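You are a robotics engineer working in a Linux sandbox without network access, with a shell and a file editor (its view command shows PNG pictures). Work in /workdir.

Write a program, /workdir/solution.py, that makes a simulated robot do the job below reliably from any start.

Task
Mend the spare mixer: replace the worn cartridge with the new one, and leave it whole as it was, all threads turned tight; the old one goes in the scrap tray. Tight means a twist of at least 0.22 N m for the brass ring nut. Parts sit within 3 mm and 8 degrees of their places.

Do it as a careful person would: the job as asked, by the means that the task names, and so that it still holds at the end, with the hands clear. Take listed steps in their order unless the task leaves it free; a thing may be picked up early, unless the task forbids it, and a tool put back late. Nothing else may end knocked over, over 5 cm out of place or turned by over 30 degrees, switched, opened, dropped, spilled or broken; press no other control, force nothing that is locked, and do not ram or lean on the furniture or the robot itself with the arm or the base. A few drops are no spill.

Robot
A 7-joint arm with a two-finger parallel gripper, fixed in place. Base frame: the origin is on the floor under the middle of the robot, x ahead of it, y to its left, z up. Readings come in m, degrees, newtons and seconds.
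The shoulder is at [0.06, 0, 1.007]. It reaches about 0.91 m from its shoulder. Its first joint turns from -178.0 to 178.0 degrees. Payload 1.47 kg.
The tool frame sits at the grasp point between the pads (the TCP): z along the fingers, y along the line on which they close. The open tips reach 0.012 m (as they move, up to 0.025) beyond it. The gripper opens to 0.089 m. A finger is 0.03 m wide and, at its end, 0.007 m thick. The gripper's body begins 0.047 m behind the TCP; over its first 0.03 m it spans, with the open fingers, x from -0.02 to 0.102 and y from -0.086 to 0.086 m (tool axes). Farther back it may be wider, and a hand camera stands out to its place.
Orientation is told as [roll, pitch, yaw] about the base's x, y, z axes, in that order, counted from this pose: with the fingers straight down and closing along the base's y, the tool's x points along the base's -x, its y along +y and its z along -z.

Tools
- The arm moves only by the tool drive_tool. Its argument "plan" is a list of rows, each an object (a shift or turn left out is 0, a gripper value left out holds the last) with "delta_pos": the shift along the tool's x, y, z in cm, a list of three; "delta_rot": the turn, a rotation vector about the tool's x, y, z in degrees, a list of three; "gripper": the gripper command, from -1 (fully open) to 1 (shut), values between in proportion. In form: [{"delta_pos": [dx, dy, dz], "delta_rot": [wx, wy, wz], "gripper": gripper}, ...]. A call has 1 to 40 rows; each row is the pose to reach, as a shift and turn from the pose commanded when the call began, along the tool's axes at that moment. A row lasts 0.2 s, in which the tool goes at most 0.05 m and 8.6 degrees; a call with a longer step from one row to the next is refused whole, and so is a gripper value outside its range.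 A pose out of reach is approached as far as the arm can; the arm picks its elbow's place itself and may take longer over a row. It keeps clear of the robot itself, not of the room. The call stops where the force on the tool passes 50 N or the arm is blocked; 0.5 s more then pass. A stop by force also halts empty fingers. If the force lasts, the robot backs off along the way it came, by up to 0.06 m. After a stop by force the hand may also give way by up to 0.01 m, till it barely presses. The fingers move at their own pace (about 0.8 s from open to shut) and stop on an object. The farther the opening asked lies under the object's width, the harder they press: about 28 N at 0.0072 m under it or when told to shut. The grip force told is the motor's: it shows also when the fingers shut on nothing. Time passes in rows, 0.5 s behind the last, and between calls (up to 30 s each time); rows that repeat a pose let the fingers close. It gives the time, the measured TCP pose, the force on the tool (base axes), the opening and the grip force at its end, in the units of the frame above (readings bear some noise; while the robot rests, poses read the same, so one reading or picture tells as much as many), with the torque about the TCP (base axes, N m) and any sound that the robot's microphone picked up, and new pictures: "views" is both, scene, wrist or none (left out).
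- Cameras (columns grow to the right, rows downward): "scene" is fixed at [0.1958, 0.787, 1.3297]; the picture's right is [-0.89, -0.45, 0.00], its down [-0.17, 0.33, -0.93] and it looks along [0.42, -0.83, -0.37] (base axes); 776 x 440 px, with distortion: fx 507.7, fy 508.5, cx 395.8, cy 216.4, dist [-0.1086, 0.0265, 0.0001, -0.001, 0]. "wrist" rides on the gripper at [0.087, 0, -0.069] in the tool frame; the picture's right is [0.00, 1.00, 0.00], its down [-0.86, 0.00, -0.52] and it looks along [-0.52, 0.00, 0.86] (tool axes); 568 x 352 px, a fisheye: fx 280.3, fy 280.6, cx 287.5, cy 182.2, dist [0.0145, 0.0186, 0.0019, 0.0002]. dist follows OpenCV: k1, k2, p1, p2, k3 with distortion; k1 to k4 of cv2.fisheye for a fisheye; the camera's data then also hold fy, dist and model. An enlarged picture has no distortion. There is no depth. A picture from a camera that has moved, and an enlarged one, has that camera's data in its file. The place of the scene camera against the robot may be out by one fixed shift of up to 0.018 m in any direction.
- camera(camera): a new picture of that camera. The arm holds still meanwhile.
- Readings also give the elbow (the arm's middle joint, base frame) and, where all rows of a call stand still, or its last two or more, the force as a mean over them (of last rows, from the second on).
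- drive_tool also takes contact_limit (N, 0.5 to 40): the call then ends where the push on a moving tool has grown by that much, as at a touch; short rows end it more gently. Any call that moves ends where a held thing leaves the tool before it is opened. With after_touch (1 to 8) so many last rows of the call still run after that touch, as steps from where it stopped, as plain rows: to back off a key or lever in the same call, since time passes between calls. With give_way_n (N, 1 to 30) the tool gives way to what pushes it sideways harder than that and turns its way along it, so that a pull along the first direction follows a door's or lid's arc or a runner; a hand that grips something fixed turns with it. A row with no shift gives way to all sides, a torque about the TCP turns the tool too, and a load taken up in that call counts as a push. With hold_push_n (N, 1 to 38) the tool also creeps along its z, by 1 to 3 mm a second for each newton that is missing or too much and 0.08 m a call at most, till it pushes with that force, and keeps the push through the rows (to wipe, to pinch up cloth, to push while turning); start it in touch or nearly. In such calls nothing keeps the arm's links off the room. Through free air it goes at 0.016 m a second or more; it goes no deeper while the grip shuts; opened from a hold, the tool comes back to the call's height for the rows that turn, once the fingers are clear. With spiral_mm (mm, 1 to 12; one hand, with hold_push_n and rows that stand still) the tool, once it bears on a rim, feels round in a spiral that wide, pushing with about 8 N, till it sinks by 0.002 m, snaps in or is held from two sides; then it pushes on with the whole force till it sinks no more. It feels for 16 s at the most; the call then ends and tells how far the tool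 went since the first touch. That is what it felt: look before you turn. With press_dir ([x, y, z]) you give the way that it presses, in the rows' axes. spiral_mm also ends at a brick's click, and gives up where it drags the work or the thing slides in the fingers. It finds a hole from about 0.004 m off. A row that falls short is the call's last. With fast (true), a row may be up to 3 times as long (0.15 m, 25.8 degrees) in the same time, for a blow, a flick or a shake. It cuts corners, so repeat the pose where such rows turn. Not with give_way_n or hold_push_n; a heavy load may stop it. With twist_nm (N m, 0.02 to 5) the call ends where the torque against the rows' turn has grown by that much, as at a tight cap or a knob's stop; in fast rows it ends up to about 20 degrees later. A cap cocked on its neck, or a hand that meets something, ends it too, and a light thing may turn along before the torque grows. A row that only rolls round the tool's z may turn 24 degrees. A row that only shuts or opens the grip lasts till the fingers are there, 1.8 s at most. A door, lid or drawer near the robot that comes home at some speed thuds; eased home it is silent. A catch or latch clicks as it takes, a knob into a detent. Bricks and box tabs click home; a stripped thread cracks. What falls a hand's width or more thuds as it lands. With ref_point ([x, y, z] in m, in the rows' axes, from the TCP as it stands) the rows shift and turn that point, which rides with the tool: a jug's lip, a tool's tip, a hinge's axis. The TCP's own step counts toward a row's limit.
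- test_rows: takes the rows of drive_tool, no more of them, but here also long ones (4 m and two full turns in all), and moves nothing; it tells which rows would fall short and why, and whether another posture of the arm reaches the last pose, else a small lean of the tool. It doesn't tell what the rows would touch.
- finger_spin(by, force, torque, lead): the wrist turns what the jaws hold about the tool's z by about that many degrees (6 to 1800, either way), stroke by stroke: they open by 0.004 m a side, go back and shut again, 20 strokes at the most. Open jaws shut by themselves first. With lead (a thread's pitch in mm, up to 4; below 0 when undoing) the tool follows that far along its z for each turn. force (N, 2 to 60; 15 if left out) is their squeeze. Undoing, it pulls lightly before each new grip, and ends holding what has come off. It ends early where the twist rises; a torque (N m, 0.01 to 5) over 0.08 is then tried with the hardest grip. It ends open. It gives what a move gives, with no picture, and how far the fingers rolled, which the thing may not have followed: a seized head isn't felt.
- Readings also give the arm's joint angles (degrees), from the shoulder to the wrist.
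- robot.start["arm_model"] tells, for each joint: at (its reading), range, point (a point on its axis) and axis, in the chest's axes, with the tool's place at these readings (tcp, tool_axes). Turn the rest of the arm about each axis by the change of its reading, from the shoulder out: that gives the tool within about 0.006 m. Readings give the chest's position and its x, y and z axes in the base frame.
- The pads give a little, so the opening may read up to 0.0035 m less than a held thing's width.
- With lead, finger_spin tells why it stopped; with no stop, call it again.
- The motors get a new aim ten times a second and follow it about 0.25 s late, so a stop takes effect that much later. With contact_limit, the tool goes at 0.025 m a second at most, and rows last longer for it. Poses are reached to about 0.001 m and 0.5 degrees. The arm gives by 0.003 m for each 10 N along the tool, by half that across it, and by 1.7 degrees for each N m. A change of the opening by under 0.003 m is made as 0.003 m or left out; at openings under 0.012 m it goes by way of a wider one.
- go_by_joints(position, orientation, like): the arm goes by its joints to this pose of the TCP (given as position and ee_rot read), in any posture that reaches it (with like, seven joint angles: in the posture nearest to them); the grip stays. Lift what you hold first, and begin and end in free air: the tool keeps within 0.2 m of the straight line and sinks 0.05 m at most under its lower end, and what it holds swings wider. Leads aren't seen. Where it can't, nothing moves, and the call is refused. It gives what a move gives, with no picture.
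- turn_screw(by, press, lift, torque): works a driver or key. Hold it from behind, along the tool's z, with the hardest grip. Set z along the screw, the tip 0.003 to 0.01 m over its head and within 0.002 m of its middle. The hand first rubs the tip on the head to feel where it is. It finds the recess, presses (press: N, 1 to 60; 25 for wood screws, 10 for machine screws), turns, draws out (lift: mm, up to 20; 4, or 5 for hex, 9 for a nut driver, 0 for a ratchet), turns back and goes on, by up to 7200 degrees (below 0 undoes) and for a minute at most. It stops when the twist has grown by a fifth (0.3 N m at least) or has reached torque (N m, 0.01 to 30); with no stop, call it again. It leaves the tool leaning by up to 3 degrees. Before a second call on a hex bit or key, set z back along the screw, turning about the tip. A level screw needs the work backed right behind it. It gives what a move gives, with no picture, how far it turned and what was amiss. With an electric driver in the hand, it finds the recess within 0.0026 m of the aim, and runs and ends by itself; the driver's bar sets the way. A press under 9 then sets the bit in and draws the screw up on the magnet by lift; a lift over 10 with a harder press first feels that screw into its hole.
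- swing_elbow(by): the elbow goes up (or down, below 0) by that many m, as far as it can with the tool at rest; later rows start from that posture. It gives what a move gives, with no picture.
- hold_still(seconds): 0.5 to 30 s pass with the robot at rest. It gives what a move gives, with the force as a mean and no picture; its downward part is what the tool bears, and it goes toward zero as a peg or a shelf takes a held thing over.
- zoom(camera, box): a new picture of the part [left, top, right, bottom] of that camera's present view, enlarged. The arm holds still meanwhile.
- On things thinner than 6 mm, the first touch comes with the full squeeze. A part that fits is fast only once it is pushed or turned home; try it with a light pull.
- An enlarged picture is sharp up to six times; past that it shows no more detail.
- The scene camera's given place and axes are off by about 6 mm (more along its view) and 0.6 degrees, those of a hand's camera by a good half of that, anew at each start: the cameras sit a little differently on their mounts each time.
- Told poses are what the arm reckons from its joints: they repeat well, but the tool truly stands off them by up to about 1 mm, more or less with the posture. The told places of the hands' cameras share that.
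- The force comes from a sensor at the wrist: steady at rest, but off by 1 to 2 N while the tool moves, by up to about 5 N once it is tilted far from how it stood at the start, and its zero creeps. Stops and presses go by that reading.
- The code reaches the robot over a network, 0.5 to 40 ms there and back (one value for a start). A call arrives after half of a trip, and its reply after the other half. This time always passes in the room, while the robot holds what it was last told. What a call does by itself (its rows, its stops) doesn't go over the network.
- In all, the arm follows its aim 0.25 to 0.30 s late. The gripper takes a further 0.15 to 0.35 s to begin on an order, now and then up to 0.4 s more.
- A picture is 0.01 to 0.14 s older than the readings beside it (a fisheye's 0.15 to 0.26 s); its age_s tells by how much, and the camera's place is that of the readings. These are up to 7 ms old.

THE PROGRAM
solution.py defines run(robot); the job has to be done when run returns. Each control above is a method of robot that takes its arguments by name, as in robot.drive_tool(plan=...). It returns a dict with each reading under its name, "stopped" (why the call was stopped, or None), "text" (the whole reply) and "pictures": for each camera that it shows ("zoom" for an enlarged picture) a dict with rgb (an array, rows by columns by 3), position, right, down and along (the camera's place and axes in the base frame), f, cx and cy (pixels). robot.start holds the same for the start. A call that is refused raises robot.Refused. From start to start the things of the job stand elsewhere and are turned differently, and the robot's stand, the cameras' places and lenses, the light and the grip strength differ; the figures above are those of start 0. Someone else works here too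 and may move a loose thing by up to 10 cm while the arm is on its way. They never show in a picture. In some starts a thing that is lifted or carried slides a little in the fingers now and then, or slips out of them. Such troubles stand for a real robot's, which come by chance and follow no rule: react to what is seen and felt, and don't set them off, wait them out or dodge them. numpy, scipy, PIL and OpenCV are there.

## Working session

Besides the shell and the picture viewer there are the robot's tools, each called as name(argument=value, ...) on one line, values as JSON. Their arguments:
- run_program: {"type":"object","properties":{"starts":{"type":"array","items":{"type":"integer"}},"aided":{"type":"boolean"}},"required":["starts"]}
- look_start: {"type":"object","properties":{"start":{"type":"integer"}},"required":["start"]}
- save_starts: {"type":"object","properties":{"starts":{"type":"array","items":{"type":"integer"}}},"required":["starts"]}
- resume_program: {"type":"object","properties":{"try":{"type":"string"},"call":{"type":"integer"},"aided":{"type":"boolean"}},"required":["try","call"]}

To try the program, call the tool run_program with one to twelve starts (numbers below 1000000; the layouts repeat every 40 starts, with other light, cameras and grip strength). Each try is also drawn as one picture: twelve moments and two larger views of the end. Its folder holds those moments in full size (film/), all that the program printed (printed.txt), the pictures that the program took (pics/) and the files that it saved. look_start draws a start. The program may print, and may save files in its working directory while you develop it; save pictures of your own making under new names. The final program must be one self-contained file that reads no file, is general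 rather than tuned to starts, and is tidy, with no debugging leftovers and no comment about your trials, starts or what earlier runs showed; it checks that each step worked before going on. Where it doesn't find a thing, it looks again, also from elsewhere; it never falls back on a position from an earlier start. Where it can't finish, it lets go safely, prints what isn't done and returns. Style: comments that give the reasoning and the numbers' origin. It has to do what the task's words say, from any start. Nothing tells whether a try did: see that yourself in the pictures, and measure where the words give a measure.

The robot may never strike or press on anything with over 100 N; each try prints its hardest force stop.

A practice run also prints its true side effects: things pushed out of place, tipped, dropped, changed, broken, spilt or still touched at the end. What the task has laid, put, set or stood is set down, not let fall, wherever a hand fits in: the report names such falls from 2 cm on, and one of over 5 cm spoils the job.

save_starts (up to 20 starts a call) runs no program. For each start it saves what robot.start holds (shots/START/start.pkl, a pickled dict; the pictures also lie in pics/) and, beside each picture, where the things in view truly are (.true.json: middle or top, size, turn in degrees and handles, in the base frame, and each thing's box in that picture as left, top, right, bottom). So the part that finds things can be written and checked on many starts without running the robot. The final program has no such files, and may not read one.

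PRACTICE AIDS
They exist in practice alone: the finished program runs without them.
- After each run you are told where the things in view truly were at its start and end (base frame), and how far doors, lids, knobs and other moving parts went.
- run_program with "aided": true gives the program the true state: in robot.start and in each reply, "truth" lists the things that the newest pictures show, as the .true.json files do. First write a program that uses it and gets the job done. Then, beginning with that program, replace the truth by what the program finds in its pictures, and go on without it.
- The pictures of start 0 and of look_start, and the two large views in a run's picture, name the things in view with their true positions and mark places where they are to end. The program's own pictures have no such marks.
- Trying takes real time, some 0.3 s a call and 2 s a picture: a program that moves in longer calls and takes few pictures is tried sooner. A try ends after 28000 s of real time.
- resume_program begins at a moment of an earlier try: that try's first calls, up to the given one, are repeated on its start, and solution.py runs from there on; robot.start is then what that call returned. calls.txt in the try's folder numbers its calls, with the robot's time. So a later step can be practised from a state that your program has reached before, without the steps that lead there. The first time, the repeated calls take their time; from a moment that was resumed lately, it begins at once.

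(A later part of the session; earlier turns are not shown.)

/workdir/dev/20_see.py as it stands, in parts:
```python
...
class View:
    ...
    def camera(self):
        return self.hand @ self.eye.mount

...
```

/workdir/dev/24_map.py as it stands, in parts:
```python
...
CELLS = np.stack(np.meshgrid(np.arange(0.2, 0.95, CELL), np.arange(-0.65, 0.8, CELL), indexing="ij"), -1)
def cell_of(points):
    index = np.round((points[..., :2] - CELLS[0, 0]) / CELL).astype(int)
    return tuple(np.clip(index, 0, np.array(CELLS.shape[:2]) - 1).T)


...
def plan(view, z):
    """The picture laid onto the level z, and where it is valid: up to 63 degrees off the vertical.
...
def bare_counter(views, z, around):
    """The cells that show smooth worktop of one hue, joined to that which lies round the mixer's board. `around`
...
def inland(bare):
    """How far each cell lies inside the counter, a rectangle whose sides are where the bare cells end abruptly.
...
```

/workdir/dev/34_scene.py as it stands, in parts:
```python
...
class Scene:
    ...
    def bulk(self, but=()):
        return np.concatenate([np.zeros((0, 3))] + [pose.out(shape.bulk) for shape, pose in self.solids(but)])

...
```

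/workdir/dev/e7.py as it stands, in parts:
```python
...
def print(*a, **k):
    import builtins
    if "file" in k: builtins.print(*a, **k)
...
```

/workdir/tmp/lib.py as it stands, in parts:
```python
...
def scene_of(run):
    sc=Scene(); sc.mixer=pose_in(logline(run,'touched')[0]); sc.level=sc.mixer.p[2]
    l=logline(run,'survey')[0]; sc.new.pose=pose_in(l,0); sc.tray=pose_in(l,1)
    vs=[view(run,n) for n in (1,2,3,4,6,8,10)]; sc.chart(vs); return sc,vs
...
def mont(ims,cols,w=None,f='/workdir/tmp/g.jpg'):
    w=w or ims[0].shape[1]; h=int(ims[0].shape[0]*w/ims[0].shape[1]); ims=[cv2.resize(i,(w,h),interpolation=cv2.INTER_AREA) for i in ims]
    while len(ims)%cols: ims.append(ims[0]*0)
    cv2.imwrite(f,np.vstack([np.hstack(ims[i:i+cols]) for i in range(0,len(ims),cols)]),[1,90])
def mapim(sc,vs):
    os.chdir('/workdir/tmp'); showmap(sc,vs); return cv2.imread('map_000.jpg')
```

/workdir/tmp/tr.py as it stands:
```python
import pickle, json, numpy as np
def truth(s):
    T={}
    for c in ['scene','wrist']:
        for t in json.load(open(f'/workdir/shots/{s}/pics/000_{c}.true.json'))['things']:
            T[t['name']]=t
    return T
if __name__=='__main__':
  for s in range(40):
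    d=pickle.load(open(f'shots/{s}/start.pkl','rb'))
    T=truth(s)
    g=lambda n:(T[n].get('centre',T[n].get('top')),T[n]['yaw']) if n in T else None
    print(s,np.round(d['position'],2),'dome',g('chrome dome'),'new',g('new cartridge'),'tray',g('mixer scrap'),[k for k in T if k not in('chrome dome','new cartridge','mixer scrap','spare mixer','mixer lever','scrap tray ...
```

```bash
cd /workdir; ls runs | tail -14; ls runs/054_start150 | head -80; cat dev/dbg.py; sed -n 1,140p dev/20_see.py
```

```text
053_start4
053_start5
054_start142
054_start143
054_start144
054_start145
054_start146
054_start147
054_start148
054_start149
054_start150
054_start151
054_start152
054_start153
calls.txt
film
film.png
fit_011_calib0.jpg
fit_013_mixer0.jpg
fit_015_mixer0.jpg
fit_017_mixer0.jpg
fit_019_mixer0.jpg
fit_020_tray0.jpg
fit_021_part0.jpg
fit_023_mixer0.jpg
fit_024_held0.jpg
fit_026_mixer0.jpg
fit_027_part0.jpg
fit_029_mixer0.jpg
fit_030_held0.jpg
fit_032_mixer0.jpg
fit_033_part0.jpg
fit_035_lost0.jpg
fit_035_lost1.jpg
fit_044_lost0.jpg
fit_044_lost1.jpg
fit_046_second0.jpg
fit_046_second1.jpg
fit_048_lost0.jpg
fit_048_lost1.jpg
fit_050_second0.jpg
fit_050_second1.jpg
fit_052_lost0.jpg
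fit_052_lost1.jpg
fit_054_second0.jpg
fit_054_second1.jpg
fit_056_lost0.jpg
fit_056_lost1.jpg
fit_058_second0.jpg
fit_058_second1.jpg
fit_059_part0.jpg
fit_061_lost0.jpg
fit_061_lost1.jpg
fit_063_second0.jpg
fit_063_second1.jpg
fit_064_part0.jpg
fit_066_mixer0.jpg
fit_067_held0.jpg
fit_069_mixer0.jpg
fit_070_part0.jpg
fit_071_part0.jpg
fit_073_lost0.jpg
fit_073_lost1.jpg
fit_082_lost0.jpg
fit_082_lost1.jpg
fit_084_second0.jpg
fit_084_second1.jpg
fit_085_part0.jpg
fit_087_mixer0.jpg
fit_088_held0.jpg
fit_090_mixer0.jpg
fit_092_mixer0.jpg
fit_093_tray0.jpg
fit_095_lost0.jpg
fit_095_lost1.jpg
fit_097_second0.jpg
fit_097_second1.jpg
log.txt
map_011.jpg
map_042.jpg
map_080.jpg
pics
printed.txt
solution.py
v001.pkl
v002.pkl
v003.pkl
v004.pkl
v005.pkl
v006.pkl
v007.pkl
v008.pkl
v009.pkl
v010.pkl


import pickle
_n = [0]
_robot = [None]
def log(*a):
    with open('log.txt', 'a') as f: print(*a, file=f)
def ps(pose): return 'None' if pose is None else '%s yaw %.1f tilt %.1f' % (np.round(pose.p * 1000, 1).tolist(), pose.yaw, pose.tilt)
def keep(picture, hand, eye):
    _n[0] += 1
    d = {k: picture[k] for k in ('f', 'fy', 'cx', 'cy', 'dist', 'model') if k in picture}
    d.update(png=cv2.imencode('.png', np.asarray(picture['rgb']))[1], hand=(hand.p, hand.R), mount=(eye.mount.p, eye.mount.R), opening=eye.arm.opening, doubt=eye.doubt)
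    pickle.dump(d, open('v%03d.pkl' % _n[0], 'wb'))
def show(views, thing, pose, name, others=()):
    for k, view in enumerate(views):
        im = np.clip(view.rgb[:, :, ::-1], 0, 255).astype(np.uint8).copy()
        p, t = visible_edges(view, thing, pose, others)
        if len(p):
            for a in view.project(pose.out(p)): cv2.circle(im, tuple(np.round(a * 16).astype(int).tolist()), 12, (0, 255, 0), -1, cv2.LINE_AA, 4)
        cv2.imwrite('fit_%03d_%s%d.jpg' % (_n[0], name, k), im)
def showmap(scene, views, changed=None):
    im = np.zeros(CELLS.shape[:2] + (3,))
    for v in views[2::-1]:
        a, ok = plan(v, scene.level); im[ok] = np.exp(a[ok]) - 10
    im[scene.bare] *= [0.7, 1, 0.7]; im[scene.inland == 0] *= 0.6
    im[cell_of(scene.clutter)] = (255, 0, 255); im[cell_of(scene.bulk())] = (0, 255, 255)
    if changed is not None: im[changed] = (255, 0, 0)
    cv2.imwrite('map_%03d.jpg' % _n[0], cv2.resize(np.clip(im, 0, 255).astype(np.uint8)[::-1, ::-1, ::-1], None, fx=2, fy=2))
def say(arm, tag):
    r = arm.reading
    log('  ', tag, 't', r['clock'], np.round(np.array(r['position']) * 1000, 1).tolist(), 'F', r['force'], 'M', r['torque'], 'o', r['opening'], r.get('grasp_force'), (r['stopped'] or '')[:18], r.get('heard') or '', 'J', [round(a) for a in r['joint angles']])


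# ---------------------------------------------------------------- Finding known shapes in pictures


class View:
    """One picture of the wrist camera, a fisheye or an enlarged one, with the hand's pose when it was taken."""

    def __init__(self, picture, hand, opening, eye):
        self.hand, self.opening, self.eye = hand, opening, eye
        self.rgb = np.asarray(picture["rgb"], np.float32)
        self.focal = np.array([picture["f"], picture.get("fy", picture["f"])])
        self.centre = np.array([picture["cx"], picture["cy"]])
        self.fisheye = picture["dist"] if picture.get("model") == "fisheye" else None
        self.clear = self.clear_of_fingers()
        self.edge_maps = {}

    @property
    def camera(self):
        return self.hand @ self.eye.mount

    def project(self, points):
        """The pixels of points in the base frame."""
        v = self.camera.into(points)
        if self.fisheye is None:
            return v[..., :2] / np.maximum(v[..., 2:], 1e-4) * self.focal + self.centre
        off = np.hypot(v[..., :1], v[..., 1:2]) + 1e-9
        angle = np.arctan2(off, v[..., 2:])
        angle = angle * (1 + sum(k * angle ** (2 * i + 2) for i, k in enumerate(self.fisheye)))
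        return v[..., :2] / off * angle * self.focal + self.centre

    def shows(self, points):
        return lookup(self.clear, self.project(points)) > 0.99

    def clear_of_fingers(self):
        """The mask of what the fingers do not hide. They are 30 mm wide and thicken from 8 mm at the tip up; the
        margin is the doubt in the camera's place."""
        clear = np.zeros(self.rgb.shape[:2], np.float32)
        clear[3:-3, 3:-3] = 1
        margin = self.eye.doubt
        tip = finger_reach(self.opening) + margin
        for side in (-1, 1):
            corners = [(x * (15 * MM + margin), side * (self.opening / 2 + across), tip - up) for x in (-1, 1)
                       for up in np.arange(0, 0.071, 0.01) for across in (-margin, 8 * MM + 0.4 * up + margin)]
            cv2.fillConvexPoly(clear, cv2.convexHull(self.project(self.hand.out(corners)).astype(np.int32)), 0)
        return clear

    def pixel_size(self, point):
        """The length that one pixel spans at that point."""
        around = self.project(point + MM * np.array([[0, 0, 0], self.camera.R[:, 0]]))
        return MM / max(np.linalg.norm(around[1] - around[0]), 1e-3)

    def edges(self, width):
        """Thin edges spread over about `width` pixels, as (cos, sin) of twice their direction. An edge counts from
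        twice the picture's grain on and fully from six times, so that light and contrast do not matter, and the
        bright streaks on chrome count no more than a faint crease."""
        level = max(0, round(2 * math.log2(max(width, 1.0))))
        if level not in self.edge_maps:
            width = 2 ** (level / 2)
            smooth = min(2.0, max(0.8, width / 2))
            image = cv2.GaussianBlur(np.log(self.rgb + 20), (0, 0), smooth)
            gx, gy = (cv2.Sobel(image, -1, *order) for order in ((1, 0), (0, 1)))
            cos2, sin2 = (gx * gx - gy * gy).sum(2), 2 * (gx * gy).sum(2)
            size = np.hypot(cos2, sin2) + 1e-12
            strength = np.sqrt(size)
            angle = np.arctan2(sin2, cos2) / 2
            nx, ny = np.cos(angle), np.sin(angle)
            y, x = np.indices(size.shape, np.float32)
            ridge = np.ones(size.shape, bool)
            for side in (-1, 1):
                ridge &= strength >= cv2.remap(strength, x + side * nx, y + side * ny, cv2.INTER_LINEAR,
                                               borderMode=cv2.BORDER_REPLICATE)
            grain = max(np.percentile(strength, 35), 0.02 / smooth)
            weight = ridge * np.clip((strength / grain - 2) / 4, 0, 1) / size
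            weight *= np.maximum(abs(nx), abs(ny)) ** -1  # a slanting line has fewer pixels to its length
            maps = np.dstack([cos2 * weight, sin2 * weight]).astype(np.float32)
            # Blurring lowers a line's crest by sqrt(2 pi) = 2.5 times the width.
            self.edge_maps[level] = cv2.GaussianBlur(maps, (0, 0), width) * (2.5 * width), width
        return self.edge_maps[level]

    def support(self, pixels, normals, width):
        """How well the picture shows an edge across each normal at each pixel: -1 to 1."""
        found = lookup(self.edges(width)[0], pixels)
        nx, ny = normals[..., 0], normals[..., 1]
        return found[..., 0] * (nx * nx - ny * ny) + found[..., 1] * (2 * nx * ny)


def lookup(image, pixels):
    """The image's values at these pixels; 0 outside it."""
    grid = pixels.reshape(-1, pixels.shape[-2], 2).astype(np.float32)
    return cv2.remap(image, grid, None, cv2.INTER_LINEAR).reshape(pixels.shape[:-1] + image.shape[2:])


class Shape:
    """A thing's form, given in mm. outlines: (radius, height) corners, turned about z. boxes: (x0, x1, y0, y1,
    z0, z1). cuts: boxes taken out. plain: boxes that take up room but have no sharp edges. marks: painted circles
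    (x, y, z, radius). Its creases are kept as `points` with `tangents`, and `bulk` is a cloud that fills it."""

    CELL = 0.1 * MM

    def __init__(self, outlines=(), boxes=(), cuts=(), plain=(), marks=(), spacing=1.2):
        self.boxes, self.cuts, self.plain = (np.reshape(b, (-1, 3, 2)) * MM for b in (boxes, cuts, plain))
        self.spacing = spacing * MM
        self.section = np.zeros((1900, 320), np.uint8)  # 190 mm by 32 mm holds any of the parts
        rings, self.walls = [np.array(m) * MM for m in marks], []
        for outline in (np.array(o) * MM for o in outlines):
            cv2.fillPoly(self.section, [np.round(outline / self.CELL).astype(np.int32)], 1)
            rings += [(0, 0, z, r) for r, z in outline if r > 0]
            self.walls += [(a, b) for a, b in zip(outline, outline[1:])
                           if b[1] - a[1] > 2 * MM + 3 * abs(b[0] - a[0]) and a[0] > 0]
        # Shrunk by 0.2 mm, so that it does not hide its own edges.
        self.section = cv2.erode(self.section, np.ones((5, 5), np.uint8)).astype(bool)
        points, tangents = [np.zeros((0, 3))], [np.zeros((0, 3))]
        for x, y, z, r in rings:
            a = np.linspace(0, 2 * np.pi, int(2 * np.pi * r / self.spacing), endpoint=False)
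            ring = np.stack([x + r * np.cos(a), y + r * np.sin(a), z + 0 * a], 1)
            keep = ~self.within(self.cuts, ring, 0)
            points.append(ring[keep])
            tangents.append(np.stack([-np.sin(a), np.cos(a), 0 * a], 1)[keep])
        for index, box in enumerate(np.concatenate([self.boxes, self.cuts])):
            corners = np.array(np.meshgrid(*box)).reshape(3, -1).T
            for a in corners:
                for b in corners:
                    if np.count_nonzero(b - a) == 1 and (b - a).sum() > 0:
                        line, along = self.line(a, b, 0.5)
                        points.append(line)
                        tangents.append(along)
        self.points, self.tangents = np.concatenate(points), np.concatenate(tangents)
        grid = np.mgrid[-59:170:9, -59:60:9, 0.5:126:9].reshape(3, -1).T * MM  # spans the mixer, the largest
        skin = [[r * unit(a) + UP * z for a in range(0, 360, 20)]
                for wall in self.walls for r, z in np.linspace(*wall, 7)[1:-1]]
        skin += [list(itertools.product(*np.linspace(*box.T, 5).T)) for box in self.plain]
        self.bulk = np.concatenate([self.points[::4], grid[self.solid(grid)], *skin])

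    def line(self, a, b, density=1.0):
        """Points from a to b, and their tangents."""
        length = np.linalg.norm(b - a)
        count = int(np.clip(length / (self.spacing * density), 1, 60))
        steps = (np.arange(count)[:, None] + 0.5) / count
        return a + (b - a) * steps, np.tile((b - a) / length, (count, 1))
```

View /workdir/start0/pics/000_scene.png

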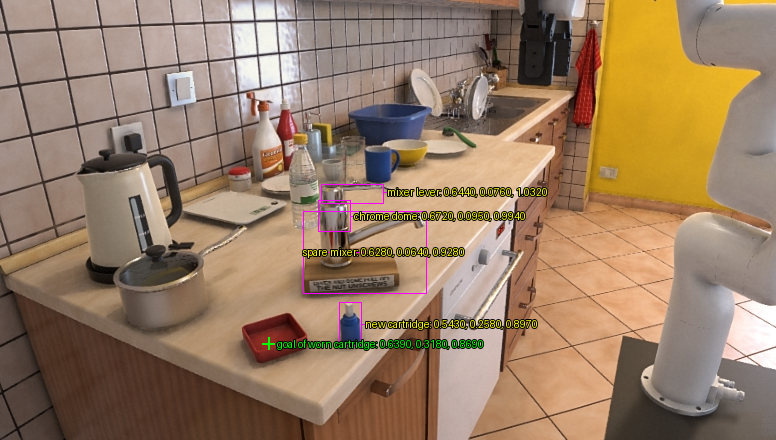

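```bash
cd /workdir; cat > tmp/oh.py <<'E'
from lib import *
def masks(views,z,around):
    return [(bare_counter([v],z,around),plan(v,z)[1]) for v in views]
def hull(sc,vs):
    ms=masks(vs,sc.level,sc.mixer.out([0.025,0,0]))
    out=[]
    for up in np.arange(0.03,0.13,0.015):
        cells=CELLS[::2,::2]
        free=np.zeros(cells.shape[:2],bool); hid=np.zeros(cells.shape[:2],int)
        for v,(b,ok) in zip(vs,ms):
            if not b.any(): continue
            c=v.camera.p; k=(c[2]-sc.level)/(c[2]-sc.level-up)
            q=c[:2]+(cells-c[:2])*k
            i=tuple(a.T for a in cell_of(q))
            free|=b[i]; hid+=ok[i]&~b[i]&(sc.inland[i]>0.01)
        occ=~free&(hid>=2)&sc.bare[::2,::2]
        out.append(np.c_[cells[occ],np.full(occ.sum(),sc.level+up)])
    return np.concatenate(out)
ims=[]
for r in sys.argv[1:]:
    sc,vs=scene_of(r); h=hull(sc,vs)
    h=h[cKDTree(sc.bulk()[:,:2]).query(h[:,:2])[0]>0.04]
    im=mapim(sc,vs)
    for p in h:
        i=cell_of(p[None]); y=(CELLS.shape[0]-1-i[0][0])*2; x=(CELLS.shape[1]-1-i[1][0])*2
        cv2.circle(im,(int(x),int(y)),1,(0,0,255),-1)
    ims.append(im); print(r,len(h))
mont(ims,2,800)
E
python tmp/oh.py 054_start150 054_start142 054_start143 054_start144 054_start145 054_start146
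```

```text
054_start150 1566
054_start142 2844
054_start143 1833
054_start144 1074
054_start145 1959
054_start146 1571
```

View /workdir/tmp/g.jpg

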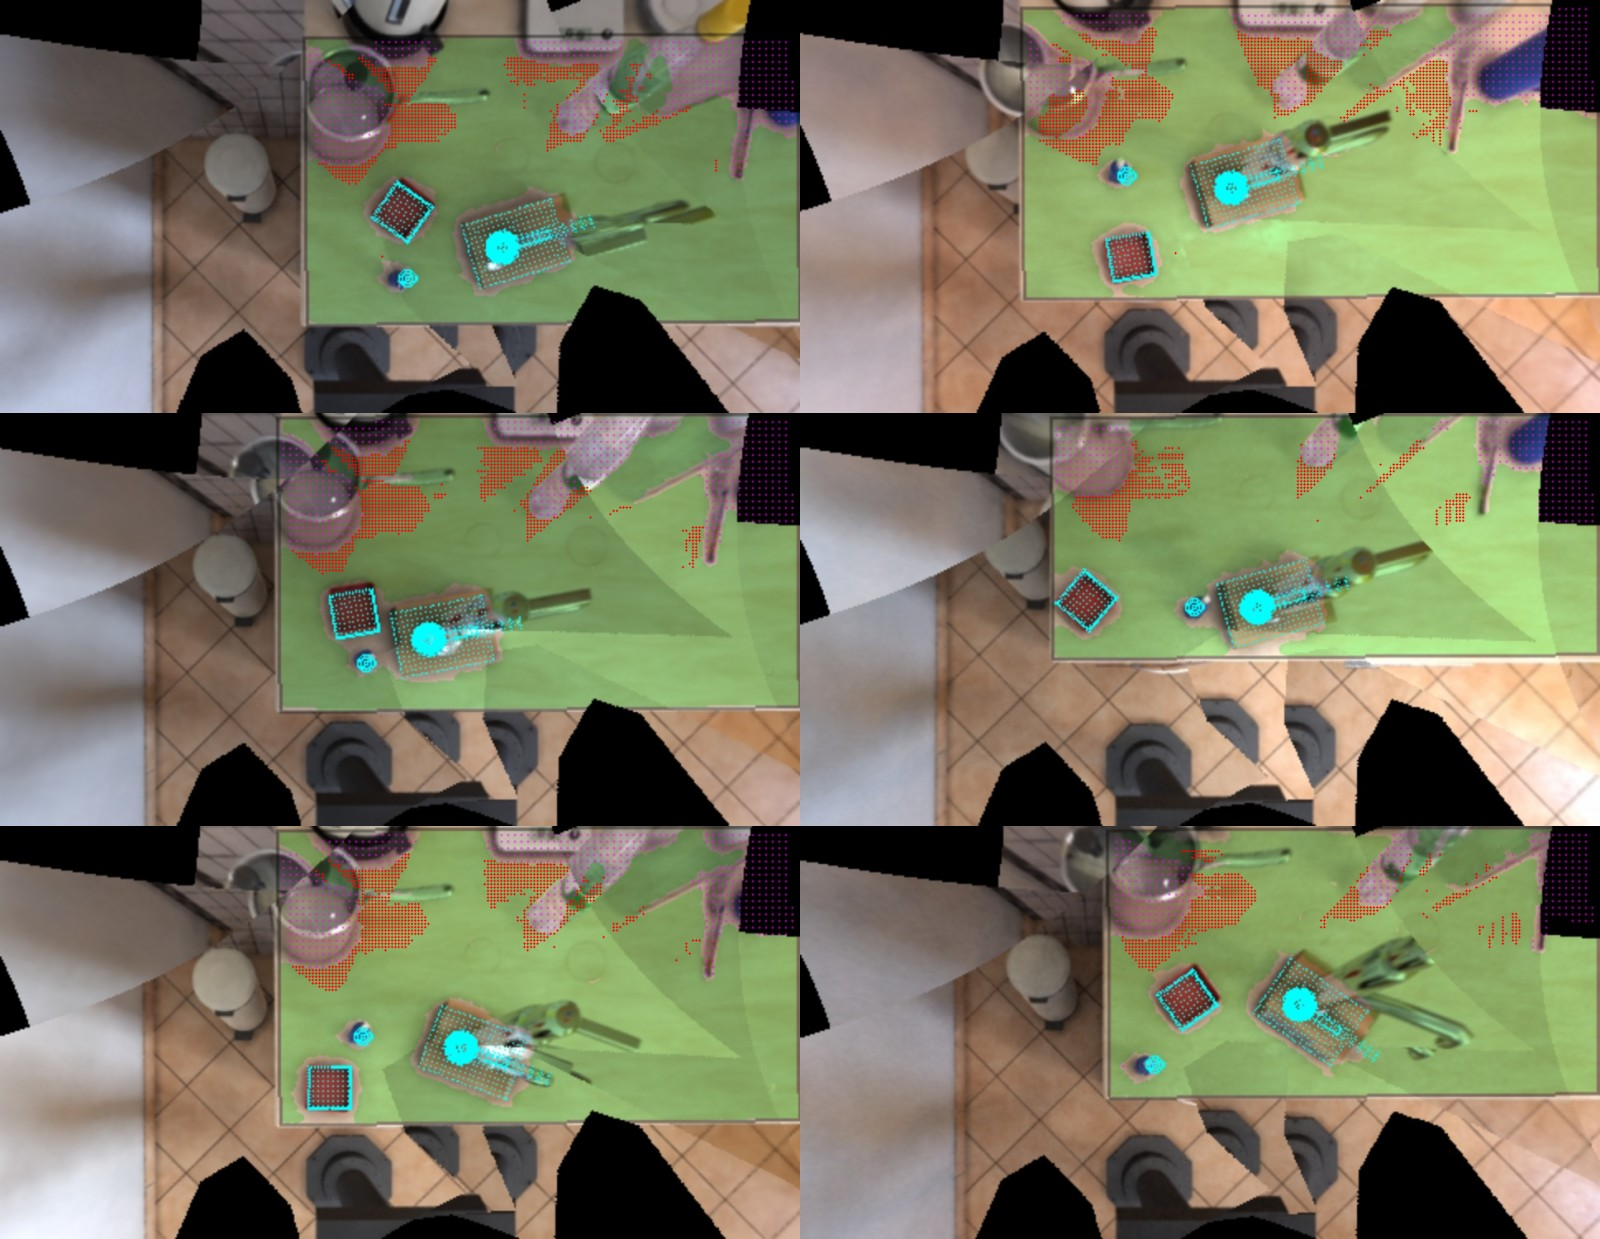

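```bash
cd /workdir; sed -i 's/hid+=ok\[i\]&~b\[i\]&(sc.inland\[i\]>0.01)/hid+=ok[i]\&~b[i]\&sc.bare[i]/' tmp/oh.py; grep -n 'hid+=' tmp/oh.py; python tmp/oh.py 054_start150 054_start142 054_start143 054_start144 054_start145 054_start146 054_start147 054_start148
```

```text
15:            free|=b[i]; hid+=ok[i]&~b[i]&sc.bare[i]
054_start150 524
054_start142 869
054_start143 510
054_start144 283
054_start145 581
054_start146 504
054_start147 385
054_start148 445
```

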